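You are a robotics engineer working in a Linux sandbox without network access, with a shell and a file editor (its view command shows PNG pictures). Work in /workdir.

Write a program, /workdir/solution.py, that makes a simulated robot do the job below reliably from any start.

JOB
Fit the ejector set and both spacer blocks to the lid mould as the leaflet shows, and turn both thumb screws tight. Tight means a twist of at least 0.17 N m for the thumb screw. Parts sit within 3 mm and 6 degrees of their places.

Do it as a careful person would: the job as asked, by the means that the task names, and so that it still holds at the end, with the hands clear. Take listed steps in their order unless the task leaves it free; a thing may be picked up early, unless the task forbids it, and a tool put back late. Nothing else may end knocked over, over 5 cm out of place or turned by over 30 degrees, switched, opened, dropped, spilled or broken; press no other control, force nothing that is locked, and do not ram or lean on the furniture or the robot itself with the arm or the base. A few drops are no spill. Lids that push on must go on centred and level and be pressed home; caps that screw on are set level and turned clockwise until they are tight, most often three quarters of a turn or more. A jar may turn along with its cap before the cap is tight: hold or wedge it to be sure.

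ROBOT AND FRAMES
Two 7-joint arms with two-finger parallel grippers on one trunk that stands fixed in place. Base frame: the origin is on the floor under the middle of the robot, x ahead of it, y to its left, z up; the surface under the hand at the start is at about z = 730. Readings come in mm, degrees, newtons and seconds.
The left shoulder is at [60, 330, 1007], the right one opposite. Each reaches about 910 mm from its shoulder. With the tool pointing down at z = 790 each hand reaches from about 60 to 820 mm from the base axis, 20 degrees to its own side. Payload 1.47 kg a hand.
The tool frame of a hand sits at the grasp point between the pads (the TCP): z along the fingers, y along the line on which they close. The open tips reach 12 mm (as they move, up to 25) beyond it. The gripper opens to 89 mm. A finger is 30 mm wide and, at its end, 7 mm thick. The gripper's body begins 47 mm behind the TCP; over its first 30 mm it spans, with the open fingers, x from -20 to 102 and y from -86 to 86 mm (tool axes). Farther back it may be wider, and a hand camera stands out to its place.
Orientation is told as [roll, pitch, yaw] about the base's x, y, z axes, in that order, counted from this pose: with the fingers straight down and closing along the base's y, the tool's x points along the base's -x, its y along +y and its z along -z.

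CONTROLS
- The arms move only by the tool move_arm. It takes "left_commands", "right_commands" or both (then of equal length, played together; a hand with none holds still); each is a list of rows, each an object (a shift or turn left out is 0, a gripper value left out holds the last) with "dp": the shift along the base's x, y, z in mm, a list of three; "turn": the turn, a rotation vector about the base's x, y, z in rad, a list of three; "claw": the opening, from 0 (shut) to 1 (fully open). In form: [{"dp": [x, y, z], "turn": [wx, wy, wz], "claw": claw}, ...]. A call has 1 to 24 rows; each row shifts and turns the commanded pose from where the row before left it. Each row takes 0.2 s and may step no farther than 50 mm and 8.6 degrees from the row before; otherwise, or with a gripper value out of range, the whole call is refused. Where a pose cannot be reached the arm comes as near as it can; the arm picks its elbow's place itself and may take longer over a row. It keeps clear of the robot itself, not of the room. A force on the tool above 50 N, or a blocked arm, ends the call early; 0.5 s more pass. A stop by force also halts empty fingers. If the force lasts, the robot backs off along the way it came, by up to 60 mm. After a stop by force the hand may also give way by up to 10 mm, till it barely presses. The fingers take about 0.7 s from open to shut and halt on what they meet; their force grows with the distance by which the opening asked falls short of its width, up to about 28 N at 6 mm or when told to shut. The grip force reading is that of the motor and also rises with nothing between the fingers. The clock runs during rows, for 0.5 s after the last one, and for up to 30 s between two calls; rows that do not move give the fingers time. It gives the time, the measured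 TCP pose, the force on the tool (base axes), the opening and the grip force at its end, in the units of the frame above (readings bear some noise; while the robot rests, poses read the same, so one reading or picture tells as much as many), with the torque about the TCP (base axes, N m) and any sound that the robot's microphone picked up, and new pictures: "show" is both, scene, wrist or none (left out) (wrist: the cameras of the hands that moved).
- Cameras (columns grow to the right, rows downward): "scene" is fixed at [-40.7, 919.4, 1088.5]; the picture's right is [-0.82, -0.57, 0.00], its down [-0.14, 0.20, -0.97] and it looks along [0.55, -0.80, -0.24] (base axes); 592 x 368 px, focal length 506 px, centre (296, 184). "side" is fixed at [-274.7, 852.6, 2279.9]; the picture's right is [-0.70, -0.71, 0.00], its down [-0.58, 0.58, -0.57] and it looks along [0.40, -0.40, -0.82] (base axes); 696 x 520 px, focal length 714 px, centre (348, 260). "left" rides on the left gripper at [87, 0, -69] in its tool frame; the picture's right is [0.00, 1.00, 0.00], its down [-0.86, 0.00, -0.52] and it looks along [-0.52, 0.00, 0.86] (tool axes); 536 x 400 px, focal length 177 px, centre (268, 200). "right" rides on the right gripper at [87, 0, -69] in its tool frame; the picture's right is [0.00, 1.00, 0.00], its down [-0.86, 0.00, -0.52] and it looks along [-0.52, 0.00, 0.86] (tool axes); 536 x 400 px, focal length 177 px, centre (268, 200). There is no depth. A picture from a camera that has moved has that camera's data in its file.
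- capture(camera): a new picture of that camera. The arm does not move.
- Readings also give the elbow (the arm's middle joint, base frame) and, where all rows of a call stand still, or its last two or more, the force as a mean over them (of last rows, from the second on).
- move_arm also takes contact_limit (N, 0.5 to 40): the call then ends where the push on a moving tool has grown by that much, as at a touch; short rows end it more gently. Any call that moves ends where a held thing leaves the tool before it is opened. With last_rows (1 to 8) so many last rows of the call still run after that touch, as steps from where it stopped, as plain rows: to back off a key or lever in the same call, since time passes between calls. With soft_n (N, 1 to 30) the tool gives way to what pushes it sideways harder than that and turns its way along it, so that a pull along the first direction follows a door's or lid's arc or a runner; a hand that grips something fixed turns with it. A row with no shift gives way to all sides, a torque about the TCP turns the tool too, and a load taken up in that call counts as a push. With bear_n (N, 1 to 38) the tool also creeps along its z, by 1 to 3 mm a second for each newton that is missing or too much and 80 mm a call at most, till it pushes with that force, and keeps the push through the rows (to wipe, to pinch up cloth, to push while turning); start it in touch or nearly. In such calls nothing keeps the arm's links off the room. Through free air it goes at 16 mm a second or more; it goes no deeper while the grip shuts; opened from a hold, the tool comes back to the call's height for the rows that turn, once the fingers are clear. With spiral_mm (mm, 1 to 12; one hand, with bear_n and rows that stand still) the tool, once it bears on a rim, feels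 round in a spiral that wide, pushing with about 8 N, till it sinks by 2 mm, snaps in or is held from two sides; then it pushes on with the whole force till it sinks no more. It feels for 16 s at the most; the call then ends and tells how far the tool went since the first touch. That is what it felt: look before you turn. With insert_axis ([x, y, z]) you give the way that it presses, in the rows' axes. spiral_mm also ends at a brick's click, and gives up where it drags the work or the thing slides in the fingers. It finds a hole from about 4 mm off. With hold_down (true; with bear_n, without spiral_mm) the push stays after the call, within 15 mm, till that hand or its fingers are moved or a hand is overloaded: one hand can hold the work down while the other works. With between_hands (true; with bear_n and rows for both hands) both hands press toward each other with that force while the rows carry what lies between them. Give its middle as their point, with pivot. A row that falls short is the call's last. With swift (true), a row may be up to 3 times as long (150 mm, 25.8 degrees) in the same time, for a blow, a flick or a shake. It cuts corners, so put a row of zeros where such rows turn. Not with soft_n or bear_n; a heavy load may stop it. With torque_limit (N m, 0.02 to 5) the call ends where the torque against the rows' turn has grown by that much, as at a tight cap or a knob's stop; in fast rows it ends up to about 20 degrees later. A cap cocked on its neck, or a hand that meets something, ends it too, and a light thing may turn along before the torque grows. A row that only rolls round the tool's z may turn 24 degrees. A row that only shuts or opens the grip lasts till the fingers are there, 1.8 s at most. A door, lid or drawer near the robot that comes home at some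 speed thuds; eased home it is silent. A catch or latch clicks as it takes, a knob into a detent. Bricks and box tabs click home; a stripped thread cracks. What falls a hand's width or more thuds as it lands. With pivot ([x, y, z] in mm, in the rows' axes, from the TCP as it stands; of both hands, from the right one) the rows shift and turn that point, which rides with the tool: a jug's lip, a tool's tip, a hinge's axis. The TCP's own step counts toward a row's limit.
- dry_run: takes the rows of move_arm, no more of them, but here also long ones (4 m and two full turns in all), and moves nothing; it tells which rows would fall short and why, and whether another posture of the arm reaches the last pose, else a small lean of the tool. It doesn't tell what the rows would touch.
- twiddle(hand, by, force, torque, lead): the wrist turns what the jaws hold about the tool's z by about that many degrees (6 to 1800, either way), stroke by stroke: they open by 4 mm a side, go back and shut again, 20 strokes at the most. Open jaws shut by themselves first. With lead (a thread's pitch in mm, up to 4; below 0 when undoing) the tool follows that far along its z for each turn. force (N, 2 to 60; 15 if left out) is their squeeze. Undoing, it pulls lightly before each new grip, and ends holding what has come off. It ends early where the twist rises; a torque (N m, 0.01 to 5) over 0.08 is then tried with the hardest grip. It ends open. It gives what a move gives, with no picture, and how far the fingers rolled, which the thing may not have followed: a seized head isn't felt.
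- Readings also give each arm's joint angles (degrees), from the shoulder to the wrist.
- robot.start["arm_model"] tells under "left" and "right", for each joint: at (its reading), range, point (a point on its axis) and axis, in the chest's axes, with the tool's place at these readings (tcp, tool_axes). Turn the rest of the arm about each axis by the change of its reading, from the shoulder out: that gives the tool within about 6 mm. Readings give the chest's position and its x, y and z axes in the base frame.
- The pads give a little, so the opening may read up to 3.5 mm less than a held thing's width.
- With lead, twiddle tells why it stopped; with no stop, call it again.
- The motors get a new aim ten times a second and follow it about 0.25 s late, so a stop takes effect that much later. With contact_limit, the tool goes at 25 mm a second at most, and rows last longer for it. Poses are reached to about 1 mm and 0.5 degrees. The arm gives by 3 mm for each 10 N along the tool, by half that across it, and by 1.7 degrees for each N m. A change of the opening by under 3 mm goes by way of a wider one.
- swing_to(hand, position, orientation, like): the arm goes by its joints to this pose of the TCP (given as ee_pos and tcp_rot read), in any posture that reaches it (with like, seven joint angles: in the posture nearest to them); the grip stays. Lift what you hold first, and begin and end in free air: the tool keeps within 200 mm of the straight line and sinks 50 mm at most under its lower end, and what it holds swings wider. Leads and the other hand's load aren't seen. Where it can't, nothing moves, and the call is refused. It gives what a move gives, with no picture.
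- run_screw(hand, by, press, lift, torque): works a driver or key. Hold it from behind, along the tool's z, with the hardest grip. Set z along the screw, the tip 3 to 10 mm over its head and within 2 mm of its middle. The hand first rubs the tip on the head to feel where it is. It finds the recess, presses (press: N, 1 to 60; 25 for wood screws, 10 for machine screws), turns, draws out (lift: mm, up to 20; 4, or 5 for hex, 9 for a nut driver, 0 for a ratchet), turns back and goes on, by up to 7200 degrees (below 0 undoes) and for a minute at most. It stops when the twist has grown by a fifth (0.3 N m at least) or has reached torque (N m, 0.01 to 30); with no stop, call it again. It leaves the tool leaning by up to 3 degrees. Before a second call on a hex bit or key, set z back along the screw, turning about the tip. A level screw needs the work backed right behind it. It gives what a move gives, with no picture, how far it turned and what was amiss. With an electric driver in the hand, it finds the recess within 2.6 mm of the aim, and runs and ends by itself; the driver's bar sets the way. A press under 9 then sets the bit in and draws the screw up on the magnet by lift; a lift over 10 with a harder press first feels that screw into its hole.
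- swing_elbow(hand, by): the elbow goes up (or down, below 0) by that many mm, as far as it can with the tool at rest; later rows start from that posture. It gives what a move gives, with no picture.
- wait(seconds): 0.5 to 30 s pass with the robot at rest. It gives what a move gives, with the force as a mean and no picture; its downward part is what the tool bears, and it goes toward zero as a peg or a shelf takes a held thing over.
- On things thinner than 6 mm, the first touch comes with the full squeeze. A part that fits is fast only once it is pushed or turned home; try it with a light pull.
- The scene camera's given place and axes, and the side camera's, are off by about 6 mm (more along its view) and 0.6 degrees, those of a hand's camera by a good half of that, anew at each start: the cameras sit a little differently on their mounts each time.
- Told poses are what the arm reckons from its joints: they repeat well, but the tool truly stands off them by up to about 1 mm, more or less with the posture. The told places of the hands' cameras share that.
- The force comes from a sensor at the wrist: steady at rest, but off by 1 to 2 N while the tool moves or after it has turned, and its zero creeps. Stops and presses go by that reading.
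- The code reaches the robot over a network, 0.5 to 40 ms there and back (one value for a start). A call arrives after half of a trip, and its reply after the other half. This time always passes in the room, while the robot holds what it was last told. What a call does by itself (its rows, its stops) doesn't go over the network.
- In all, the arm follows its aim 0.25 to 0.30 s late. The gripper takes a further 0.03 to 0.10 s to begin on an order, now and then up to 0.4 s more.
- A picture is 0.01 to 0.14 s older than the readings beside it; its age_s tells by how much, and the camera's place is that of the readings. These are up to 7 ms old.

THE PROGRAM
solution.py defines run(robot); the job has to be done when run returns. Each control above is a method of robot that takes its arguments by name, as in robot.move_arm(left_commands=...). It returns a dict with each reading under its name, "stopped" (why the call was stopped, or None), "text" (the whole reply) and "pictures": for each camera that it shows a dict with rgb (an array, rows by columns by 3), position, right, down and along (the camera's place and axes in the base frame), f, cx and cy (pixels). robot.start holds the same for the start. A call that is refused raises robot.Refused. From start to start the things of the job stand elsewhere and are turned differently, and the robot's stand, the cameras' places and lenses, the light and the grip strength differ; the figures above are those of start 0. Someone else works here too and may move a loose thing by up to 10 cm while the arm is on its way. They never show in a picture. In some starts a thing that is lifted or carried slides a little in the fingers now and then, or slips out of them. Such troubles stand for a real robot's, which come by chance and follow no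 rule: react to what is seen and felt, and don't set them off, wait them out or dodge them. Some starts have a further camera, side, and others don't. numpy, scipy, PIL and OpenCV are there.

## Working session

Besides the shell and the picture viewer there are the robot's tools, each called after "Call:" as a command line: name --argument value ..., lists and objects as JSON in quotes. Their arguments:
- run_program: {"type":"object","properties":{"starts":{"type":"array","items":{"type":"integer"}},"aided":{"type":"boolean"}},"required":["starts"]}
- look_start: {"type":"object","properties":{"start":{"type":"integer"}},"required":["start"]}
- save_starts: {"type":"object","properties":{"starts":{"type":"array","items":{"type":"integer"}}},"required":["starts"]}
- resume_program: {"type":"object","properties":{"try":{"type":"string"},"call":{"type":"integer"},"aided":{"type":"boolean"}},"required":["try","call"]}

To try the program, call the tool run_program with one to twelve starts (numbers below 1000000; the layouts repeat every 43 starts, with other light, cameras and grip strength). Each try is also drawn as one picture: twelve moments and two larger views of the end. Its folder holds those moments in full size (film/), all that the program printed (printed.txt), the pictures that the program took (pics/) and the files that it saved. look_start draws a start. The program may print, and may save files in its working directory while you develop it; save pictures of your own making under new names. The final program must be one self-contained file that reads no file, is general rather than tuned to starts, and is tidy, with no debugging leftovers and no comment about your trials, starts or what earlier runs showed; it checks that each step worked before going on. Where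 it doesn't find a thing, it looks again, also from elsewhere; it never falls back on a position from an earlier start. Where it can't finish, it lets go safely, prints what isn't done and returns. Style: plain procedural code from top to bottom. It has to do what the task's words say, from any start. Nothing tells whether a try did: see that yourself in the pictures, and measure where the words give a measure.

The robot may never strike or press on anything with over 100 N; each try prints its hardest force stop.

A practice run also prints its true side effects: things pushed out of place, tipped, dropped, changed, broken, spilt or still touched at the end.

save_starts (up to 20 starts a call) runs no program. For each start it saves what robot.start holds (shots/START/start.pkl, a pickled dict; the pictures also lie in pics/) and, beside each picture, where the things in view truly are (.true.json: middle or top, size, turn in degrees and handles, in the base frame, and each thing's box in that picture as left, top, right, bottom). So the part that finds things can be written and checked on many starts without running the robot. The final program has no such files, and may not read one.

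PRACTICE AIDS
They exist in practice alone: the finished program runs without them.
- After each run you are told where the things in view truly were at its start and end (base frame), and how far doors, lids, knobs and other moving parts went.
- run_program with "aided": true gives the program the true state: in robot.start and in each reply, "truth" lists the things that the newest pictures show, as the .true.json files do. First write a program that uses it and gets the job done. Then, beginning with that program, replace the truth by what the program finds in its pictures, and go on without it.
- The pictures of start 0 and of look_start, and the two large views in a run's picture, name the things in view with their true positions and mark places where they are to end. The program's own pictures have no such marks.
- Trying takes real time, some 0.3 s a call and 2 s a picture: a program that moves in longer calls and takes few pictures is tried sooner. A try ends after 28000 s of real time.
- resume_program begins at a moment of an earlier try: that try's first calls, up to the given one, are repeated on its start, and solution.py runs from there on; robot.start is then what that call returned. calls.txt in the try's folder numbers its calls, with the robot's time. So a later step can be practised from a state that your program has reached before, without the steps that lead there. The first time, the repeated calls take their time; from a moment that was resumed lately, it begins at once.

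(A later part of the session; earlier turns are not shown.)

Call:
run_program --starts '[17,18,19,22,23,24,39,25]' --aided true

```text
start 17: the program ran to its end; ended at 1252 s after 581 calls; force stops 0; side effects: none; picture: runs/015_start17/film.png
truly, at the start (base frame, mm): pin plate middle [648.0, 225.0, 756.0], turned -90.0 degrees; back plate middle [648.0, -315.0, 756.0], turned -90.0 degrees; guide pillar middle [443.0, -237.0, 777.0], turned -90.0 degrees; spring sleeve middle [376.0, -244.0, 740.0], turned -21.0 degrees; spacer block middle [526.0, 191.0, 766.0], turned -114.0 degrees; guide pillar middle [443.0, -287.0, 777.0], turned -90.0 degrees; spring sleeve middle [372.0, -168.0, 740.0], turned 143.0 degrees; spacer block middle [533.0, -297.0, 766.0], turned -83.0 degrees; ejector pin middle [443.0, 294.0, 778.0], turned -90.0 degrees; ejector pin middle [443.0, 248.0, 778.0], turned -90.0 degrees; ejector pin middle [443.0, 202.0, 778.0], turned -90.0 degrees; ejector pin middle [443.0, 156.0, 778.0], turned -90.0 degrees; thumb screw middle [443.0, -339.0, 768.0], turned -90.0 degrees; thumb screw middle [443.0, -393.0, 768.0], turned -90.0 degrees; lid mould middle [598.0, -45.0, 774.0], turned -90.0 degrees; mould kit board middle [558.0, -45.0, 748.0], turned -90.0 degrees
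truly, at the end (base frame, mm): pin plate middle [646.0, 33.0, 809.0], turned -84.0 degrees; back plate middle [648.0, -315.0, 756.0], turned -90.0 degrees; guide pillar middle [598.0, 33.0, 807.0], turned -90.0 degrees; spring sleeve middle [598.0, -122.0, 804.0], turned -25.0 degrees; spacer block middle [526.0, 191.0, 766.0], turned -114.0 degrees; guide pillar middle [598.0, -123.0, 807.0], turned -90.0 degrees; spring sleeve middle [599.0, 33.0, 804.0], turned 80.0 degrees; spacer block middle [533.0, -297.0, 766.0], turned -83.0 degrees; ejector pin middle [443.0, 294.0, 778.0], turned -90.0 degrees; ejector pin middle [443.0, 248.0, 778.0], turned -90.0 degrees; ejector pin middle [443.0, 202.0, 778.0], turned -90.0 degrees; ejector pin middle [443.0, 156.0, 778.0], turned -90.0 degrees; thumb screw middle [443.0, -339.0, 768.0], turned -90.0 degrees; thumb screw middle [443.0, -393.0, 768.0], turned -90.0 degrees; reject base with a missing corner middle [270.0, 660.0, 861.0], turned 98.0 degrees
the spring sleeve left the fingers; trying again
the pin plate left the fingers; trying again
the pin plate cannot be taken as it lay; trying again
Stopping: one pin plate is nowhere to be seen. Not fitted: pin plate, ejector pin, ejector pin, ejector pin, ejector pin, back plate, thumb screw, thumb screw, spacer block, spacer block.

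start 18: the program ran to its end; ended at 1991 s after 917 calls; force stops 0; side effects: none; picture: runs/015_start18/film.png
truly, at the start (base frame, mm): pin plate middle [548.0, 275.0, 756.0], turned -90.0 degrees; back plate middle [548.0, -265.0, 756.0], turned -90.0 degrees; guide pillar middle [343.0, -187.0, 777.0], turned -90.0 degrees; spring sleeve middle [404.0, 257.0, 752.0], turned -125.0 degrees; spacer block middle [418.0, 417.0, 766.0], turned -175.0 degrees; guide pillar middle [343.0, -237.0, 777.0], turned -90.0 degrees; spring sleeve middle [271.0, -38.0, 740.0], turned -117.0 degrees; spacer block middle [373.0, -48.0, 766.0], turned 83.0 degrees; ejector pin middle [343.0, 344.0, 778.0], turned -90.0 degrees; ejector pin middle [343.0, 298.0, 778.0], turned -90.0 degrees; ejector pin middle [343.0, 252.0, 778.0], turned -90.0 degrees; ejector pin middle [343.0, 206.0, 778.0], turned -90.0 degrees; thumb screw middle [343.0, -289.0, 768.0], turned -90.0 degrees; thumb screw middle [343.0, -343.0, 768.0], turned -90.0 degrees; lid mould middle [498.0, 5.0, 774.0], turned -90.0 degrees; mould kit board middle [458.0, 5.0, 748.0], turned -90.0 degrees
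truly, at the end (base frame, mm): pin plate middle [499.0, 4.0, 819.0], turned -90.0 degrees; back plate middle [499.0, 4.0, 829.0], turned -90.0 degrees; guide pillar middle [498.0, 83.0, 807.0], turned -76.0 degrees; spring sleeve middle [499.0, 83.0, 804.0], turned -121.0 degrees; spacer block middle [436.0, 5.0, 818.0], turned 90.0 degrees; guide pillar middle [499.0, -73.0, 807.0], turned -80.0 degrees; spring sleeve middle [499.0, -73.0, 804.0], turned -119.0 degrees; spacer block middle [560.0, 5.0, 818.0], turned 90.0 degrees; ejector pin middle [473.0, 52.0, 788.0], turned -136.0 degrees; ejector pin middle [473.0, -44.0, 788.0], turned -85.0 degrees; ejector pin middle [524.0, 53.0, 788.0], turned -88.0 degrees; ejector pin middle [525.0, -44.0, 788.0], turned -95.0 degrees; thumb screw middle [499.0, 42.0, 838.0], turned 63.0 degrees; thumb screw middle [499.0, -34.0, 838.0], turned 76.0 degrees
the right arm did not get there: injected; trying again
the ejector pin left the fingers; trying again
the thumb screw left the fingers; trying again
the spacer block left the fingers; trying again
the spacer block left the fingers; trying again

start 19: the program ran to its end; ended at 1703 s after 702 calls; force stops 0; side effects: none; picture: runs/015_start19/film.png
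truly, at the start (base frame, mm): pin plate middle [648.0, 275.0, 756.0], turned -90.0 degrees; back plate middle [648.0, -265.0, 756.0], turned -90.0 degrees; guide pillar middle [443.0, -187.0, 777.0], turned -90.0 degrees; spring sleeve middle [364.0, 304.0, 740.0], turned 19.0 degrees; spacer block middle [559.0, 352.0, 766.0], turned 98.0 degrees; guide pillar middle [443.0, -237.0, 777.0], turned -90.0 degrees; spring sleeve middle [410.0, 97.0, 752.0], turned 110.0 degrees; spacer block middle [558.0, -356.0, 766.0], turned -101.0 degrees; ejector pin middle [443.0, 344.0, 778.0], turned -90.0 degrees; ejector pin middle [443.0, 298.0, 778.0], turned -90.0 degrees; ejector pin middle [443.0, 252.0, 778.0], turned -90.0 degrees; ejector pin middle [443.0, 206.0, 778.0], turned -90.0 degrees; thumb screw middle [443.0, -289.0, 768.0], turned -90.0 degrees; thumb screw middle [443.0, -343.0, 768.0], turned -90.0 degrees; lid mould middle [598.0, 5.0, 774.0], turned -90.0 degrees; mould kit board middle [558.0, 5.0, 748.0], turned -90.0 degrees
truly, at the end (base frame, mm): pin plate middle [598.0, 5.0, 819.0], turned -90.0 degrees; back plate middle [648.0, -265.0, 756.0], turned -90.0 degrees; guide pillar middle [598.0, 83.0, 807.0], turned -90.0 degrees; spring sleeve middle [598.0, -73.0, 804.0], turned 17.0 degrees; spacer block middle [559.0, 352.0, 766.0], turned 98.0 degrees; guide pillar middle [598.0, -73.0, 807.0], turned -90.0 degrees; spring sleeve middle [598.0, 83.0, 804.0], turned 113.0 degrees; spacer block middle [558.0, -356.0, 766.0], turned -101.0 degrees; ejector pin middle [443.0, 344.0, 778.0], turned -90.0 degrees; ejector pin middle [443.0, 298.0, 778.0], turned -90.0 degrees; ejector pin middle [443.0, 252.0, 778.0], turned -90.0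 degrees; ejector pin middle [486.0, -11.0, 746.0], turned -138.0 degrees; thumb screw middle [443.0, -289.0, 768.0], turned -90.0 degrees; thumb screw middle [443.0, -343.0, 768.0], turned -90.0 degrees; reject base with a missing corner middle [270.0, 710.0, 861.0], turned 98.0 degrees; ribbed case lid middle [120.0, 740.0, 864.0], turned -7.0 degrees
the spring sleeve left the fingers; trying again
the pin plate left the fingers; trying again
the ejector pin left the fingers; trying again
the ejector pin cannot be taken as it lay; trying again
the ejector pin cannot be taken as it lay; trying again
the ejector pin cannot be taken as it lay; trying again
the ejector pin cannot be taken as it lay; trying again
the ejector pin cannot be taken as it lay; trying again
the ejector pin cannot be taken as it lay; trying again
the ejector pin cannot be taken as it lay; trying again
the ejector pin cannot be taken as it lay; trying again
the ejector pin cannot be taken as it lay; trying again
Stopping: one ejector pin could not be fitted. Not fitted: ejector pin, ejector pin, ejector pin, ejector pin, back plate, thumb screw, thumb screw, spacer block, spacer block.

start 22: the program ran to its end; ended at 2293 s after 993 calls; force stops 0; side effects: none; picture: runs/015_start22/film.png
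truly, at the start (base frame, mm): pin plate middle [498.0, 375.0, 756.0], turned -90.0 degrees; back plate middle [498.0, -165.0, 756.0], turned -90.0 degrees; guide pillar middle [293.0, -87.0, 777.0], turned -90.0 degrees; spring sleeve middle [218.0, -121.0, 740.0], turned -99.0 degrees; spacer block middle [365.0, 507.0, 766.0], turned -91.0 degrees; guide pillar middle [293.0, -137.0, 777.0], turned -90.0 degrees; spring sleeve middle [335.0, -164.0, 752.0], turned -22.0 degrees; spacer block middle [253.0, 16.0, 766.0], turned 92.0 degrees; ejector pin middle [293.0, 444.0, 778.0], turned -90.0 degrees; ejector pin middle [293.0, 398.0, 778.0], turned -90.0 degrees; ejector pin middle [293.0, 352.0, 778.0], turned -90.0 degrees; ejector pin middle [293.0, 306.0, 778.0], turned -90.0 degrees; thumb screw middle [293.0, -189.0, 768.0], turned -90.0 degrees; thumb screw middle [293.0, -243.0, 768.0], turned -90.0 degrees; lid mould middle [448.0, 105.0, 774.0], turned -90.0 degrees; mould kit board middle [408.0, 105.0, 748.0], turned -90.0 degrees
truly, at the end (base frame, mm): pin plate middle [448.0, 105.0, 819.0], turned -90.0 degrees; back plate middle [448.0, 106.0, 829.0], turned -90.0 degrees; guide pillar middle [448.0, 183.0, 807.0], turned 134.0 degrees; spring sleeve middle [447.0, 27.0, 804.0], turned -103.0 degrees; spacer block middle [386.0, 105.0, 818.0], turned -90.0 degrees; guide pillar middle [448.0, 27.0, 807.0], turned -94.0 degrees; spring sleeve middle [449.0, 183.0, 804.0], turned -27.0 degrees; spacer block middle [510.0, 105.0, 818.0], turned 90.0 degrees; ejector pin middle [421.0, 153.0, 788.0], turned -14.0 degrees; ejector pin middle [422.0, 57.0, 788.0], turned -90.0 degrees; ejector pin middle [473.0, 153.0, 788.0], turned -88.0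 degrees; ejector pin middle [474.0, 57.0, 788.0], turned 143.0 degrees; thumb screw middle [448.0, 143.0, 838.0], turned 72.0 degrees; thumb screw middle [448.0, 67.0, 838.0], turned 59.0 degrees
the guide pillar left the fingers; trying again
the pin plate left the fingers; trying again
the pin plate left the fingers; trying again
the ejector pin left the fingers; trying again
the ejector pin cannot be taken as it lay; trying again
the ejector pin cannot be taken as it lay; trying again
the ejector pin cannot be taken as it lay; trying again
the ejector pin cannot be taken as it lay; trying again
the ejector pin cannot be taken as it lay; trying again
the ejector pin cannot be taken as it lay; trying again
the ejector pin left the fingers; trying again
the left arm did not get there: injected; trying again

start 23: the program ran to its end; ended at 2791 s after 1276 calls; force stops 0; side effects: none; picture: runs/015_start23/film.png
truly, at the start (base frame, mm): pin plate middle [598.0, 375.0, 756.0], turned -90.0 degrees; back plate middle [598.0, -165.0, 756.0], turned -90.0 degrees; guide pillar middle [393.0, -87.0, 777.0], turned -90.0 degrees; spring sleeve middle [467.0, -138.0, 752.0], turned -177.0 degrees; spacer block middle [479.0, 440.0, 766.0], turned -67.0 degrees; guide pillar middle [393.0, -137.0, 777.0], turned -90.0 degrees; spring sleeve middle [411.0, 239.0, 752.0], turned 132.0 degrees; spacer block middle [412.0, -322.0, 766.0], turned -160.0 degrees; ejector pin middle [393.0, 444.0, 778.0], turned -90.0 degrees; ejector pin middle [393.0, 398.0, 778.0], turned -90.0 degrees; ejector pin middle [393.0, 352.0, 778.0], turned -90.0 degrees; ejector pin middle [393.0, 306.0, 778.0], turned -90.0 degrees; thumb screw middle [393.0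, -189.0, 768.0], turned -90.0 degrees; thumb screw middle [393.0, -243.0, 768.0], turned -90.0 degrees; lid mould middle [548.0, 105.0, 774.0], turned -90.0 degrees; mould kit board middle [508.0, 105.0, 748.0], turned -90.0 degrees
truly, at the end (base frame, mm): pin plate middle [548.0, 106.0, 819.0], turned -90.0 degrees; back plate middle [549.0, 106.0, 829.0], turned -90.0 degrees; guide pillar middle [548.0, 183.0, 807.0], turned -70.0 degrees; spring sleeve middle [548.0, 184.0, 804.0], turned -159.0 degrees; spacer block middle [479.0, 440.0, 766.0], turned -67.0 degrees; guide pillar middle [548.0, 27.0, 807.0], turned -76.0 degrees; spring sleeve middle [547.0, 27.0, 804.0], turned 148.0 degrees; spacer block middle [411.0, -321.0, 766.0], turned -161.0 degrees; ejector pin middle [522.0, 154.0, 788.0], turned -105.0 degrees; ejector pin middle [523.0, 58.0, 788.0], turned -118.0 degrees; ejector pin middle [574.0, 153.0, 788.0], turned -75.0 degrees; thumb screw middle [602.0, 92.0, 755.0], turned 178.0 degrees; thumb screw middle [548.0, 144.0, 838.0], turned 58.0 degrees; reject base with a missing corner middle [220.0, 810.0, 861.0], turned 98.0 degrees
the spring sleeve is not where it was; trying again
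the left arm did not get there: injected; trying again
the guide pillar left the fingers; trying again
the left arm did not get there: injected; trying again
the spring sleeve left the fingers; trying again
the pin plate left the fingers; trying again
the back plate left the fingers; trying again
the back plate cannot be taken as it lay; trying again
the thumb screw left the fingers; trying again
the thumb screw is not where it was; trying again
the thumb screw left the fingers; trying again
Stopping: one thumb screw is nowhere to be seen. Not fitted: thumb screw, spacer block, spacer block.

start 24: the program ran to its end; ended at 1424 s after 658 calls; force stops 0; side effects: none; picture: runs/015_start24/film.png
truly, at the start (base frame, mm): pin plate middle [548.0, 225.0, 756.0], turned -90.0 degrees; back plate middle [548.0, -315.0, 756.0], turned -90.0 degrees; guide pillar middle [343.0, -237.0, 777.0], turned -90.0 degrees; spring sleeve middle [344.0, 60.0, 752.0], turned -13.0 degrees; spacer block middle [444.0, 283.0, 766.0], turned 95.0 degrees; guide pillar middle [343.0, -287.0, 777.0], turned -90.0 degrees; spring sleeve middle [604.0, 62.0, 752.0], turned 90.0 degrees; spacer block middle [420.0, -405.0, 766.0], turned -85.0 degrees; ejector pin middle [343.0, 294.0, 778.0], turned -90.0 degrees; ejector pin middle [343.0, 248.0, 778.0], turned -90.0 degrees; ejector pin middle [343.0, 202.0, 778.0], turned -90.0 degrees; ejector pin middle [343.0, 156.0, 778.0], turned -90.0 degrees; thumb screw middle [343.0, -339.0, 768.0], turned -90.0 degrees; thumb screw middle [343.0, -393.0, 768.0], turned -90.0 degrees; lid mould middle [498.0, -45.0, 774.0], turned -90.0 degrees; mould kit board middle [458.0, -45.0, 748.0], turned -90.0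 degrees
truly, at the end (base frame, mm): pin plate middle [498.0, -45.0, 819.0], turned -91.0 degrees; back plate middle [498.0, -45.0, 829.0], turned -91.0 degrees; guide pillar middle [499.0, 33.0, 807.0], turned -92.0 degrees; spring sleeve middle [497.0, -123.0, 804.0], turned -24.0 degrees; spacer block middle [560.0, -45.0, 818.0], turned 90.0 degrees; guide pillar middle [497.0, -123.0, 807.0], turned -88.0 degrees; spring sleeve middle [498.0, 33.0, 804.0], turned 163.0 degrees; spacer block middle [436.0, -45.0, 818.0], turned -90.0 degrees; ejector pin middle [473.0, 4.0, 788.0], turned -106.0 degrees; ejector pin middle [472.0, -92.0, 788.0], turned -79.0 degrees; ejector pin middle [525.0, 3.0, 788.0], turned -89.0 degrees; ejector pin middle [524.0, -93.0, 788.0], turned -88.0 degrees; thumb screw middle [499.0, -7.0, 838.0], turned 0.0 degrees; thumb screw middle [497.0, -83.0, 838.0], turned 62.0 degrees; reject base with a missing corner middle [170.0, 660.0, 861.0], turned 98.0 degrees
the spring sleeve left the fingers; trying again
the back plate left the fingers; trying again
the thumb screw left the fingers; trying again
the thumb screw left the fingers; trying again
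the right arm did not get there: injected; trying again

start 39: the program ran to its end; ended at 1915 s after 880 calls; force stops 0; side effects: none; picture: runs/015_start39/film.png
truly, at the start (base frame, mm): pin plate middle [548.0, 175.0, 756.0], turned -90.0 degrees; back plate middle [548.0, -365.0, 756.0], turned -90.0 degrees; guide pillar middle [343.0, -287.0, 777.0], turned -90.0 degrees; spring sleeve middle [324.0, -245.0, 752.0], turned 83.0 degrees; spacer block middle [435.0, 317.0, 766.0], turned -10.0 degrees; guide pillar middle [343.0, -337.0, 777.0], turned -90.0 degrees; spring sleeve middle [594.0, 50.0, 752.0], turned -82.0 degrees; spacer block middle [458.0, -386.0, 766.0], turned 107.0 degrees; ejector pin middle [343.0, 244.0, 778.0], turned -90.0 degrees; ejector pin middle [343.0, 198.0, 778.0], turned -90.0 degrees; ejector pin middle [343.0, 152.0, 778.0], turned -90.0 degrees; ejector pin middle [343.0, 106.0, 778.0], turned -90.0 degrees; thumb screw middle [343.0, -389.0, 768.0], turned -90.0 degrees; thumb screw middle [343.0, -443.0, 768.0], turned -90.0 degrees; lid mould middle [498.0, -95.0, 774.0], turned -90.0 degrees; mould kit board middle [458.0, -95.0, 748.0], turned -90.0 degrees
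truly, at the end (base frame, mm): pin plate middle [498.0, -94.0, 819.0], turned -91.0 degrees; back plate middle [498.0, -94.0, 829.0], turned -91.0 degrees; guide pillar middle [499.0, -17.0, 807.0], turned -89.0 degrees; spring sleeve middle [497.0, -173.0, 804.0], turned 82.0 degrees; spacer block middle [436.0, -95.0, 818.0], turned 90.0 degrees; guide pillar middle [497.0, -173.0, 807.0], turned 15.0 degrees; spring sleeve middle [499.0, -16.0, 804.0], turned -90.0 degrees; spacer block middle [561.0, -95.0, 818.0], turned 90.0 degrees; ejector pin middle [472.0, -143.0, 788.0], turned -88.0 degrees; ejector pin middle [525.0, -47.0, 788.0], turned -89.0 degrees; ejector pin middle [524.0, -143.0, 788.0], turned 128.0 degrees; thumb screw middle [499.0, -56.0, 838.0], turned 48.0 degrees; thumb screw middle [497.0, -132.0, 838.0], turned 15.0 degrees; open cardboard box middle [482.0, 807.0, 930.0], turned 0.0 degrees
the guide pillar left the fingers; trying again
the guide pillar left the fingers; trying again
the spring sleeve left the fingers; trying again
the ejector pin left the fingers; trying again
the ejector pin left the fingers; trying again
the back plate left the fingers; trying again
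the thumb screw left the fingers; trying again
the thumb screw left the fingers; trying again
the spacer block left the fingers; trying again
the spacer block does not go on; trying again

start 25: the program ran to its end; ended at 1630 s after 754 calls; force stops 0; side effects: none; picture: runs/015_start25/film.png
truly, at the start (base frame, mm): pin plate middle [598.0, 375.0, 756.0], turned -90.0 degrees; back plate middle [598.0, -165.0, 756.0], turned -90.0 degrees; guide pillar middle [393.0, -87.0, 777.0], turned -90.0 degrees; spring sleeve middle [438.0, -41.0, 752.0], turned -132.0 degrees; spacer block middle [430.0, 480.0, 766.0], turned -2.0 degrees; guide pillar middle [393.0, -137.0, 777.0], turned -90.0 degrees; spring sleeve middle [436.0, 121.0, 752.0], turned -50.0 degrees; spacer block middle [512.0, -255.0, 766.0], turned -75.0 degrees; ejector pin middle [393.0, 444.0, 778.0], turned -90.0 degrees; ejector pin middle [393.0, 398.0, 778.0], turned -90.0 degrees; ejector pin middle [393.0, 352.0, 778.0], turned -90.0 degrees; ejector pin middle [393.0, 306.0, 778.0], turned -90.0 degrees; thumb screw middle [393.0, -189.0, 768.0], turned -90.0 degrees; thumb screw middle [393.0, -243.0, 768.0], turned -90.0 degrees; lid mould middle [548.0, 105.0, 774.0], turned -90.0 degrees; mould kit board middle [508.0, 105.0, 748.0], turned -90.0 degrees
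truly, at the end (base frame, mm): pin plate middle [548.0, 106.0, 819.0], turned -91.0 degrees; back plate middle [547.0, 106.0, 829.0], turned -91.0 degrees; guide pillar middle [548.0, 183.0, 807.0], turned -91.0 degrees; spring sleeve middle [547.0, 27.0, 804.0], turned -130.0 degrees; spacer block middle [486.0, 105.0, 818.0], turned -90.0 degrees; guide pillar middle [547.0, 27.0, 807.0], turned -91.0 degrees; spring sleeve middle [548.0, 184.0, 804.0], turned -49.0 degrees; spacer block middle [610.0, 106.0, 818.0], turned -90.0 degrees; ejector pin middle [523.0, 154.0, 788.0], turned -98.0 degrees; ejector pin middle [521.0, 58.0, 788.0], turned 154.0 degrees; ejector pin middle [575.0, 153.0, 788.0], turned -8.0 degrees; ejector pin middle [573.0, 57.0, 788.0], turned -47.0 degrees; thumb screw middle [548.0, 144.0, 838.0], turned 59.0 degrees; thumb screw middle [547.0, 68.0, 838.0], turned 66.0 degrees; reject base with a missing corner middle [220.0, 810.0, 861.0], turned 98.0 degrees; ribbed case lid middle [70.0, 840.0, 864.0], turned -7.0 degrees
the guide pillar left the fingers; trying again
the ejector pin left the fingers; trying again
the ejector pin left the fingers; trying again
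the ejector pin left the fingers; trying again
the back plate left the fingers; trying again
the thumb screw left the fingers; trying again
the spacer block left the fingers; trying again
```

```bash
cd /workdir; for f in runs/015_start{24,39,18,22,25} runs/012_start1 runs/010_start7; do echo $f; grep -E "view .*(held|after|hover) thumb|tighten" $f/log.txt | sed -E 's/.*(view [0-9]+ [a-z]+) thumb screw/\1/; s/^([0-9]+) [0-9]+s [a-z_\/]+ . (\[[^]]*\]) (\[[^]]*\]).*w [0-9.]+ [0-9.]+/\1 \2/' | cut -c1-150; done | head -70
```

```text
runs/015_start24
view 82 hover ([343.0, -339.0, 768.0], -90.0, 0)
view 89 hover ([339.0, -249.0, 777.0], 153.0, 92)
view 90 held ([498.0, -7.0, 869.0], -154.0, 2)
view 91 hover ([498.0, -7.0, 842.0], -154.0, 0)
502 [497.9, -7.5, 868.0] fingers rolled: 1100.0 strokes: 7
503 [497.5, -8.2, 865.8] fingers rolled: 543.0 strokes: 6 stopped: the twist at the wrist rose to the torque asked for
view 92 after ([499.0, -7.0, 838.0], -1.0, 0)
view 93 hover ([343.0, -393.0, 768.0], -90.0, 0)
view 100 hover ([344.0, -392.0, 768.0], -88.0, 0)
view 101 held ([497.0, -83.0, 870.0], -90.0, 2)
561 [498.1, -85.0, 868.2] fingers rolled: 1020.0 strokes: 7
562 [497.3, -84.0, 867.5] fingers rolled: 608.0 strokes: 6 stopped: the twist at the wrist rose to the torque asked for
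view 102 after ([497.0, -83.0, 838.0], 62.0, 0)
runs/015_start39
view 110 hover ([343.0, -389.0, 768.0], -90.0, 0)
view 117 hover ([379.0, -142.0, 755.0], -67.0, 90)
view 118 held ([353.0, -156.0, 769.0], -61.0, 88)
view 119 hover ([351.0, -150.0, 755.0], -59.0, 90)
view 120 held ([497.0, -56.0, 869.0], -103.0, 0)
view 121 hover ([498.0, -57.0, 842.0], -104.0, 0)
638 [496.9, -56.5, 865.8] fingers rolled: 930.0 strokes: 6
639 [497.4, -57.4, 864.7] fingers rolled: 729.0 strokes: 7 stopped: the twist at the wrist rose to the torque asked for
view 122 after ([498.0, -57.0, 838.0], 48.0, 0)
view 123 hover ([343.0, -443.0, 768.0], -90.0, 0)
view 130 hover ([388.0, -359.0, 755.0], -58.0, 90)
view 131 held ([497.0, -133.0, 869.0], -137.0, 0)
view 132 hover ([497.0, -133.0, 842.0], -137.0, 0)
714 [496.8, -132.2, 867.2] fingers rolled: 1050.0 strokes: 7
715 [496.8, -133.0, 866.6] fingers rolled: 609.0 strokes: 6 stopped: the twist at the wrist rose to the torque asked for
view 133 after ([497.0, -132.0, 838.0], 15.0, 0)
runs/015_start18
view 121 hover ([343.0, -289.0, 768.0], -90.0, 0)
view 122 held ([498.0, 43.0, 869.0], -90.0, 0)
589 [498.3, 43.9, 867.5] fingers rolled: 1040.0 strokes: 7
590 [497.6, 42.5, 864.7] fingers rolled: 587.0 strokes: 6 stopped: the twist at the wrist rose to the torque asked for
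view 123 after ([498.0, 43.0, 838.0], 63.0, 0)
view 124 hover ([343.0, -343.0, 768.0], -90.0, 0)
view 131 hover ([421.0, -167.0, 755.0], -14.0, 90)
view 132 held ([498.0, -32.0, 869.0], -76.0, 1)
view 133 hover ([498.0, -32.0, 842.0], -75.0, 0)
660 [497.5, -33.8, 867.5] fingers rolled: 1070.0 strokes: 7
661 [498.1, -34.1, 866.1] fingers rolled: 568.0 strokes: 6 stopped: the twist at the wrist rose to the torque asked for
view 134 after ([498.0, -34.0, 838.0], 75.0, 0)
runs/015_start22
view 176 hover ([293.0, -189.0, 768.0], -90.0, 0)
view 177 held ([449.0, 143.0, 869.0], -90.0, 0)
848 [446.7, 142.7, 864.5] fingers rolled: 1060.0 strokes: 7
849 [447.3, 143.5, 863.4] fingers rolled: 579.0 strokes: 6 stopped: the twist at the wrist rose to the torque asked for
view 178 after ([448.0, 144.0, 838.0], 72.0, 0)
view 179 hover ([293.0, -243.0, 768.0], -90.0, 0)
view 180 held ([449.0, 69.0, 870.0], -90.0, 0)
897 [448.2, 67.2, 866.4] fingers rolled: 1030.0 strokes: 7
898 [447.5, 67.8, 866.2] fingers rolled: 593.0 strokes: 6 stopped: the twist at the wrist rose to the torque asked for
view 181 after ([448.0, 67.0, 838.0], 59.0, 0)
runs/015_start25
view 108 hover ([393.0, -189.0, 768.0], -90.0, 0)
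view 109 held ([548.0, 143.0, 869.0], -90.0, 0)
589 [547.0, 143.8, 866.8] fingers rolled: 1020.0 strokes: 7
590 [547.4, 143.0, 864.6] fingers rolled: 623.0 strokes: 6 stopped: the twist at the wrist rose to the torque asked for
view 110 after ([548.0, 143.0, 838.0], 59.0, 0)
view 111 hover ([393.0, -243.0, 768.0], -90.0, 0)
view 118 hover ([447.0, -91.0, 755.0], -14.0, 90)
view 119 held ([548.0, 68.0, 869.0], -76.0, 0)
view 120 hover ([548.0, 68.0, 842.0], -76.0, 0)
661 [546.7, 68.3, 866.2] fingers rolled: 1100.0 strokes: 7
662 [547.3, 67.4, 864.2] fingers rolled: 543.0 strokes: 6 stopped: the twist at the wrist rose to the torque asked for
view 121 after ([547.0, 68.0, 838.0], 66.0, 0)
runs/012_start1
view 75 hover ([343.0, -239.0, 768.0], -90.0, 0)
```

```bash
cd /workdir && python3 dev/sum.py 015 17 | tail -n +6 | cut -c1-330; python3 dev/sum.py 015 19 | grep -A9 "INJECT ejector" | cut -c1-230; python3 dev/sum.py 015 22 | grep -A22 "INJECT ejector" | head -28 | cut -c1-200; python3 dev/sum.py 015 23 | tail -8 | cut -c1-500; cat dev/where.py
```

```text
175 sprsle: P7.36r c0.76
   184 ## INJECT spring sleeve 4
     
   185 ## the spring sleeve left the fingers; trying again
      [S8 0.64/1/1.0 0.40/2/0.0] [s9 0.71/1/1.0 0.50/4/0.9] P1.99r c0.79 h[0.79] e1 pu-0.62 c0.7 c0.58
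227 pinpla: P2.6l c0.75
   238 ## INJECT pin plate 16
     
   240 ## the pin plate left the fingers; trying again
      [S10 0.37/196/0.8 0.37/213/0.8] [s11 0.14/212/0.2 0.13/199/0.3] [s12 0.15/213/0.2 0.15/240/0.4] [s13 0.55/0/1.0 0.30/4/1.0] P30.0-
   pushplan pin plate 4.82 left [20.0, 0.0, 0.0] [-5.65, 42.96, 84.57] [0.0, 0.0, -1.0]
   279 ## the pin plate cannot be taken as it lay; trying again
      [S14 0.30/9/1.0 0.30/143/0.6] [s15 0.34/0/1.0 0.34/0/1.0] [s16 0.14/158/0.3 0.13/150/0.3] [s17 0.33/72/-0.0 0.30/66/-0.2] [S18 0.25/274/0.5 0.25/337/0.5] [s19 0.19/283/0.4 0.17/285/0.4] [s20 0.25/339/0.4 0.24/352/0.4] [s21 0.24/281/0.4 0.24/291/0.4] [S22 0.25/460/0.6 0.23/390/0.6] [s23 0.26/467/0.2 0.19/448/0.3] [s24 0.30/
   578 ## Stopping: one pin plate is nowhere to be seen. Not fitted: pin plate, ejector pin, ejector pin, ejector pin, ejector pin, back plate, thumb screw, thumb screw, spacer block, spacer block.
     
   real 1548.36 cpu 313.78
   427 ## INJECT ejector pin 11
     
   428 ## the ejector pin left the fingers; trying again
      [S22 0.47/0/0.0 0.40/1/0.0] [s23 0.46/1/0.0 0.32/3/0.0] P30.0- P30.0- P30.0-
   pushplan ejector pin 6.34 right [-10.0, -17.32, 0.0] [-110.98, 51.11, 26.6] [0.0, 0.0, -1.0]
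   460 ## the ejector pin cannot be taken as it lay; trying again
      [S24 0.51/0/0.0 0.38/4/0.0] [s25 0.44/1/0.0 0.36/5/-0.2] P30.0- P30.0- P30.0-
   pushplan ejector pin 8.34 left [-14.14, -14.14, 0.0] [-108.13, 25.13, 30.13] [0.31, 0.3, -0.9]
   491 ## the ejector pin cannot be taken as it lay; trying again
      [S26 0.55/1/0.0 0.45/3/0.0] [s27 0.50/1/0.0 0.39/1/0.0] P30.0- P30.0- P30.0-
   330 ## INJECT ejector pin 9
     
   331 ## the ejector pin left the fingers; trying again
      [S14 0.46/0/0.0 0.37/153/0.0] [s15 0.41/0/0.0 0.30/7/0.0] [s16 0.16/153/0.7 0.16/152/0.3] [s17 0.16/153/-0.6 0.15/150/0.5] [S18 0.44/0/0.0 0.37/263/-0.7] [s19 0.19/272/-0.8 0.19/280/-0.5] [s20 0
   pushplan ejector pin 11.86 left [-19.32, -5.18, 0.0] [-103.39, 66.05, 26.5] [0.49, 0.13, -0.86]
   471 ## the ejector pin cannot be taken as it lay; trying again
      [S23 0.51/0/0.0 0.39/4/0.0] [s24 0.49/0/0.0 0.38/7/-0.2] P30.0- P30.0- P30.0-
   pushplan ejector pin 9.52 left [-17.32, -10.0, 0.0] [-111.9, 76.29, 27.2] [0.23, 0.13, -0.96]
   497 ## the ejector pin cannot be taken as it lay; trying again
      [S25 0.53/0/0.0 0.42/2/0.0] [s26 0.53/0/0.0 0.34/14/-0.4] P30.0- P30.0- P30.0-
   pushplan ejector pin 2.99 right [-5.18, -19.32, 0.0] [-117.8, 68.5, 27.59] [0.0, 0.0, -1.0]
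   525 ## the ejector pin cannot be taken as it lay; trying again
      [S27 0.52/0/0.0 0.41/4/0.0] [s28 0.55/0/0.0 0.39/2/0.0] P30.0- P30.0- P30.0-
   pushplan ejector pin 2.83 right [-5.18, -19.32, 0.0] [-119.56, 56.84, 27.59] [0.0, 0.0, -1.0]
   555 ## the ejector pin cannot be taken as it lay; trying again
      [S29 0.54/0/0.0 0.41/1/0.0] [s30 0.53/0/0.0 0.37/3/0.0] P30.0- P30.0- P30.0-
   pushplan ejector pin 2.38 left [-5.18, -19.32, 0.0] [-118.33, 42.88, 27.39] [0.0, 0.0, -1.0]
   583 ## the ejector pin cannot be taken as it lay; trying again
      [S31 0.54/0/0.0 0.39/6/0.0] [s32 0.52/0/0.0 0.40/0/0.0] P30.0- P30.0- P30.0-
   pushplan ejector pin 0.38 left [-5.18, -19.32, 0.0] [-129.38, 26.81, 27.59] [0.0, 0.0, -1.0]
   609 ## the ejector pin cannot be taken as it lay; trying again
      [S33 0.51/1/0.0 0.37/4/0.0] [s34 0.53/0/0.0 0.40/2/0.0] P30.0- P16.1r c0.67 h[0.65] P17.59r c0.64 h[0.63]/slide2.5 e1 pu-1.63 pr-0.12
   seated [0.029999999329447746]
--
   746 ## INJECT ejector pin 7
     
   747 ## the ejector pin left the fingers; trying again
      [S35 0.47/0/0.0 0.37/218/0.6] [s36 0.51/0/0.0 0.39/0/0.0] P18.34l c0.68 h[0.76]/slide2.5 e1 pu-1.36 pr0.41
   818 ## INJECT thumb screw 16
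     
   820 ## the thumb screw left the fingers; trying again
      [S32 0.51/5/0.4 0.40/22/-0.9] [s33 0.45/0/-0.0 0.33/6/0.4] [S34 0.21/133/0.9 0.18/143/0.9] [S35 0.21/156/0.2 0.21/286/0.2] [S36 0.18/49/0.5 0.15/48/0.5] [S37 0.22/133/1.0 0.16/145/0.5] [S38 0.21/47/-0.0 0.19/364/0.2] [S39 0.19/44/0.6 0.14/155/0.6] P10.58l c0.69 h[0.66] e3 pu1.18 [S40 0.22/26/0.9 0.16/108/0.5] [s41 0.14/20/0.9 0.12/20/0.9] [S42 0.20/53/-0.0 0.20/68/-0.0] [S43 0.16/525/0.6 0.15/544/-0.7] [S44 0.27/44/-0.9 0.22/26/1.0] [s45 0.13/36/-1.0 0.12/37/-1.0] [s46 0.11/37/-1.0 0.11/27
1151 thuscr: [S49 0.20/25/0.0 0.19/132/0.9] [S50 0.20/62/-0.0 0.20/47/0.0] [S51 0.22/41/0.6 0.15/543/-0.7] [S52 0.24/43/-0.9 0.22/25/0.1] [s53 0.13/41/-0.9 0.12/22/1.0] [S54 0.20/47/-0.0 0.19/50/0.4] [S55 0.22/41/0.6 0.16/526/-0.6]
   1275 ## Stopping: one thumb screw is nowhere to be seen. Not fitted: thumb screw, spacer block, spacer block.
     
   real 3323.0 cpu 624.76
"""crops of a lost part around its true place after call N: where.py RUN:kindword:call ..."""
exec(open('/workdir/dev/lib.py').read())
ims=[]
for a in sys.argv[1:]:
    r,n=a.split(':');D=pickle.load(open(f'/workdir/runs/{r}/log.pkl','rb'));STATE.update(D['state']);V=D['views'];S=D['searches'][int(n)]
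    known=[middle_of(p['kind'],p['pose']) for p in S['parts'] if p['kind']==S['kind'] and p['pose'] is not None]
    T=[t for t in S['truth'] if all(np.linalg.norm(k-t['centre'])>4 for k in known)]
    print(a,S['kind'],[((t['centre']-STATE['mould'][:3,3]).round().tolist(),t['tilt']) for t in T])
    for i in S['views'][:3]:
        v=V[i];c=project(v,np.array(T[0]['centre'] if T else middle_of(S['kind'],S['results'][0][1])));R=50 if is_round(S['kind']) else 130
        im=cv2.warpAffine(v['rgb'],np.array([[130/R,0,130-c[0]*130/R],[0,130/R,130-c[1]*130/R]]),(260,260),flags=cv2.INTER_CUBIC)
        ims.append(label(255*(im/255)**.7,a[4:]))
mont(ims,6)
```

```bash
cd /workdir && python3 dev/where.py 015_start17:13 015_start17:15 015_start19:23 015_start22:26 015_start23:33 015_start23:40; awk '/^9[0-9][0-9] /,/^1000 /' runs/015_start23/log.txt | sed -n '/^plan/,/^search/p' | cut -c1-210 | head -70
```

```text
015_start17:13 pin plate [([42.0, 76.0, 66.0], 14)]
015_start17:15 pin plate [([48.0, 78.0, 67.0], 16)]
015_start19:23 ejector pin [([-99.0, 1.0, 4.0], 88)]
015_start22:26 ejector pin [([-114.0, 27.0, 4.0], 88)]
015_start23:33 thumb screw [([54.0, -13.0, 13.0], 90), ([-166.0, -88.0, 13.0], 90)]
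015_start23:40 thumb screw [([54.0, -13.0, 13.0], 90)]
plan thumb screw 10.58 ('left', 25, 49, 0, [16.9, 0.0, 37.5], [(219, [-0.0, 0.0, 0.0]), (210, [45.0, -78.0, 0.0])])
959 dry_run every row is in reach
960 dry_run every row is in reach
961 1951s travel/follow/go l [396.5, 28.8, 879.7] [-0.2, -0.1, -140.8] F [-0.1, -0.2, 0.8] M [0.05, 0.0, 0.0] w 48.8 0.1 hardest press of base, trunk or arm so far: 59 N stops so far: 1
962 1952s travel/follow/go l [396.8, 28.2, 820.3] [0.1, 0.1, -141.0] F [-0.3, 0.3, 0.7] M [-0.03, -0.06, 0.01] w 48.8 0.0 hardest press of base, trunk or arm so far: 59 N stops so far: 1
963 1953s fit_once/take_hold/look l [396.3, 28.6, 820.5] [0.1, 0.1, -141.0] F [-0.2, 0.7, 0.9] M [-0.09, -0.01, -0.01] w 48.8 0.2 hardest press of base, trunk or arm so far: 59 N stops so far: 1
   view 234 hover thumb screw ([382.0, 17.0, 755.0], -51.0, 90)
confirm thumb screw 0.69 [-0.07, 0.18, 0.03] turn 0.24
964 1955s fit_once/take_hold/go l [396.6, 28.6, 794.9] [0.4, -0.3, -141.5] F [0.0, -0.6, -0.4] M [0.09, -0.01, 0.01] w 48.8 0.1 hardest press of base, trunk or arm so far: 59 N stops so far: 1
965 1956s fit_once/take_hold/go l [396.2, 28.4, 771.2] [-0.1, -0.1, -141.2] F [-0.1, 0.3, 0.1] M [-0.05, -0.02, 0.0] w 48.8 0.1 hardest press of base, trunk or arm so far: 59 N stops so far: 1
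966 1958s fit_once/take_hold/set_opening l [396.1, 28.6, 771.0] [-0.1, -0.1, -141.2] F [-0.1, 0.1, 0.2] M [-0.01, -0.03, -0.01] w 24.4 27.9 hardest press of base, trunk or arm so far: 59 N stops so far: 1
entry [[0.52, 0.25]]
carry 19 9529 12700 [-170.0, -44.0]
967 1960s carry/follow/go l [396.2, 28.5, 786.9] [-0.1, 0.0, -141.3] F [0.1, 0.4, -0.7] M [-0.06, 0.02, 0.0] w 24.4 28.0 hardest press of base, trunk or arm so far: 59 N stops so far: 1
968 1964s carry/follow/go l [502.8, 119.7, 891.1] [7.0, 81.0, -142.9] F [0.7, 5.7, 0.5] M [-0.25, 0.2, -0.69] w 24.4 28.1 hardest press of base, trunk or arm so far: 59 N stops so far: 1
969 1965s carry/follow/go l [534.6, 134.0, 890.0] [8.6, 89.7, -141.8] F [1.3, 5.7, 0.6] M [-0.14, 0.2, -0.66] w 24.4 28.2 hardest press of base, trunk or arm so far: 59 N stops so far: 1
970 1966s carry/follow/go l [534.4, 135.7, 887.0] [-171.1, 89.7, 38.5] F [1.4, 5.8, 0.8] M [-0.12, 0.21, -0.66] w 24.4 27.8 hardest press of base, trunk or arm so far: 59 N stops so far: 1
971 1967s fit_once/check_hold/look l [534.3, 135.8, 886.7] [-165.4, 89.8, 44.2] F [1.4, 5.9, 0.9] M [-0.12, 0.21, -0.68] w 24.4 27.8 hardest press of base, trunk or arm so far: 59 N stops so far: 1
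   view 235 held thumb screw ([548.0, 145.0, 868.0], -97.0, 0)
hold 0.64 0.64 0.0 [0.66] [0.23, 0.31, -0.07] 0.62
972 1968s engage/line_up/go l [534.1, 133.4, 876.2] [6.3, 89.6, -144.1] F [-0.2, -0.1, -0.5] M [-0.03, 0.04, 0.01] w 24.4 27.8 hardest press of base, trunk or arm so far: 59 N stops so far: 1
973 1969s line_up/nudge/shift l [534.3, 134.8, 873.6] [5.4, 89.6, -145.0] F [0.2, 0.1, -0.8] M [0.0, -0.01, -0.01] w 24.4 27.6 hardest press of base, trunk or arm so far: 59 N stops so far: 1
974 1970s line_up/nudge/shift l [534.2, 134.8, 873.4] [6.6, 89.6, -143.7] F [0.0, 0.0, -0.6] M [-0.01, 0.02, 0.01] w 24.4 28.0 hardest press of base, trunk or arm so far: 59 N stops so far: 1
975 1971s fit_once/engage/shift l [534.1, 134.7, 872.0] [8.7, 89.6, -141.6] F [0.2, -0.1, 0.6] M [-0.01, 0.04, 0.03] w 24.4 27.6 hardest press of base, trunk or arm so far: 59 N stops so far: 1 stopped in row 5
engage [0.0, 0.0, 0.0] [-0.07, -0.23, -0.0] depth -0.83 True
976 1972s fit_once/engage/shift l [534.3, 134.4, 875.9] [8.1, 89.6, -142.2] F [-0.1, 0.3, -0.6] M [-0.02, 0.04, -0.06] w 24.4 27.3 hardest press of base, trunk or arm so far: 59 N stops so far: 1
977 1973s engage/line_up/go l [533.0, 133.9, 875.9] [-14.0, 89.1, -164.4] F [0.2, 0.0, -0.7] M [0.0, 0.01, 0.01] w 24.4 28.0 hardest press of base, trunk or arm so far: 59 N stops so far: 1
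978 1974s line_up/nudge/shift l [533.0, 134.0, 873.6] [-16.4, 89.1, -166.7] F [-0.2, -0.1, -0.8] M [0.02, -0.03, -0.01] w 24.4 28.4 hardest press of base, trunk or arm so far: 59 N stops so far: 1
979 1974s line_up/nudge/shift l [534.2, 133.8, 873.5] [-14.6, 89.1, -165.0] F [0.2, 0.0, -0.5] M [-0.02, 0.03, 0.01] w 24.4 27.9 hardest press of base, trunk or arm so far: 59 N stops so far: 1
980 1975s line_up/nudge/shift l [532.8, 133.9, 874.6] [-14.1, 89.1, -164.4] F [-0.3, 0.0, -0.7] M [0.0, 0.02, -0.02] w 24.4 27.7 hardest press of base, trunk or arm so far: 59 N stops so far: 1
981 1976s fit_once/engage/shift l [533.1, 133.9, 872.3] [-15.5, 89.1, -165.9] F [0.5, 0.2, 0.4] M [-0.03, 0.02, 0.01] w 24.4 27.9 hardest press of base, trunk or arm so far: 59 N stops so far: 1 stopped in row 
engage [1.16, 0.2, -0.0] [1.5, -0.2, -0.0] depth -0.99 True
982 1977s fit_once/engage/shift l [533.2, 133.9, 876.1] [-14.0, 89.1, -164.3] F [0.2, 0.2, -0.5] M [-0.03, 0.02, 0.01] w 24.4 27.5 hardest press of base, trunk or arm so far: 59 N stops so far: 1
983 1978s engage/line_up/go l [535.3, 134.6, 875.6] [29.6, 89.1, -120.8] F [0.0, -0.2, -0.7] M [0.0, 0.0, 0.03] w 24.4 28.1 hardest press of base, trunk or arm so far: 59 N stops so far: 1
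984 1979s line_up/nudge/shift l [536.5, 135.6, 873.7] [29.9, 89.1, -120.5] F [0.2, 0.1, -0.9] M [0.01, -0.03, 0.0] w 24.4 27.9 hardest press of base, trunk or arm so far: 59 N stops so far: 1
985 1980s line_up/nudge/shift l [535.2, 135.6, 873.8] [28.2, 89.1, -122.1] F [0.0, 0.1, -0.7] M [0.01, 0.01, -0.01] w 24.4 27.9 hardest press of base, trunk or arm so far: 59 N stops so far: 1
986 1980s line_up/nudge/shift l [535.3, 135.1, 874.2] [31.2, 89.1, -119.2] F [-0.3, 0.2, -0.8] M [0.01, -0.01, -0.04] w 24.4 28.1 hardest press of base, trunk or arm so far: 59 N stops so far: 1
987 1983s fit_once/engage/shift l [535.4, 134.9, 864.3] [29.8, 89.1, -120.6] F [0.3, -0.2, -0.4] M [-0.04, 0.06, 0.02] w 24.4 27.5 hardest press of base, trunk or arm so far: 59 N stops so far: 1
engage [-1.36, 0.09, 0.0] [-1.04, 0.52, -0.0] depth 6.98 False
988 1984s push_home/nudge/shift l [534.7, 134.9, 861.4] [38.2, 89.3, -112.1] F [-0.7, 0.0, 5.0] M [0.08, 0.03, -0.02] w 24.8 27.8 hardest press of base, trunk or arm so far: 59 N stops so far: 1
push 1.18 [-1.17, 0.17, -0.0] False
989 1985s fit_once/let_go/set_opening l [534.8, 134.9, 861.5] [32.9, 89.3, -117.4] F [-0.1, 0.1, -0.2] M [0.0, -0.02, -0.03] w 34.4 0.1 hardest press of base, trunk or arm so far: 59 N stops so far: 1
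990 1988s take_turn/rise/shift l [533.2, 135.4, 989.9] [28.3, 89.2, -122.1] F [0.1, 0.2, 0.2] M [-0.03, 0.03, 0.0] w 34.4 0.3 hardest press of base, trunk or arm so far: 59 N stops so far: 1
991 1992s look_from/take_turn/go l [471.1, 250.0, 1011.3] [-0.1, -0.1, 179.8] F [-1.7, -5.4, -1.8] M [0.81, -0.26, 0.01] w 34.4 0.0 hardest press of base, trunk or arm so far: 59 N stops so far: 1
992 1993s look_from/take_turn/swing l [469.7, 250.1, 1010.1] [-0.1, -0.1, 179.9] F [-1.5, -5.2, -1.7] M [0.79, -0.23, 0.01] w 34.4 0.2 hardest press of base, trunk or arm so far: 59 N stops so far: 1
993 1997s travel/follow/go l [391.7, 45.0, 904.5] [0.1, -0.1, 71.9] F [0.3, -7.8, -0.8] M [1.17, 0.1, 0.03] w 88.8 0.2 hardest press of base, trunk or arm so far: 59 N stops so far: 1
994 1998s travel/follow/go l [387.0, 32.2, 899.0] [0.2, 0.3, 65.3] F [0.3, -7.9, -0.8] M [1.17, 0.08, 0.01] w 88.8 0.1 hardest press of base, trunk or arm so far: 59 N stops so far: 1
995 1999s travel/follow/go l [386.6, 31.5, 892.1] [-0.3, 0.2, 65.3] F [0.1, -8.1, -0.5] M [1.21, 0.04, 0.03] w 88.8 0.1 hardest press of base, trunk or arm so far: 59 N stops so far: 1
996 2000s look_at/look_from/look l [386.5, 31.6, 891.8] [-0.3, 0.2, 65.3] F [0.2, -8.0, -0.5] M [1.21, 0.07, 0.04] w 88.8 0.1 hardest press of base, trunk or arm so far: 59 N stops so far: 1
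   view 236 look
997 2002s travel/follow/go l [364.8, 27.0, 892.0] [0.1, 0.0, 135.0] F [-1.1, -6.1, -1.3] M [0.92, -0.17, 0.01] w 88.8 0.2 hardest press of base, trunk or arm so far: 59 N stops so far: 1
998 2003s look_at/look_from/look l [364.5, 27.3, 891.5] [0.1, -0.1, 134.9] F [-1.4, -6.0, -1.3] M [0.89, -0.2, 0.01] w 88.8 0.1 hardest press of base, trunk or arm so far: 59 N stops so far: 1
   view 237 look
999 2006s travel/follow/go l [360.0, 4.4, 891.6] [0.1, -0.1, -154.7] F [-1.7, -5.4, -1.3] M [0.81, -0.27, 0.02] w 88.8 0.0 hardest press of base, trunk or arm so far: 59 N stops so far: 1
1000 2007s look_at/look_from/look l [360.2, 4.6, 891.6] [0.1, -0.1, -154.8] F [-1.6, -5.4, -1.3] M [0.81, -0.24, 0.02] w 88.8 0.0 hardest press of base, trunk or arm so far: 59 N stops so far: 1
```

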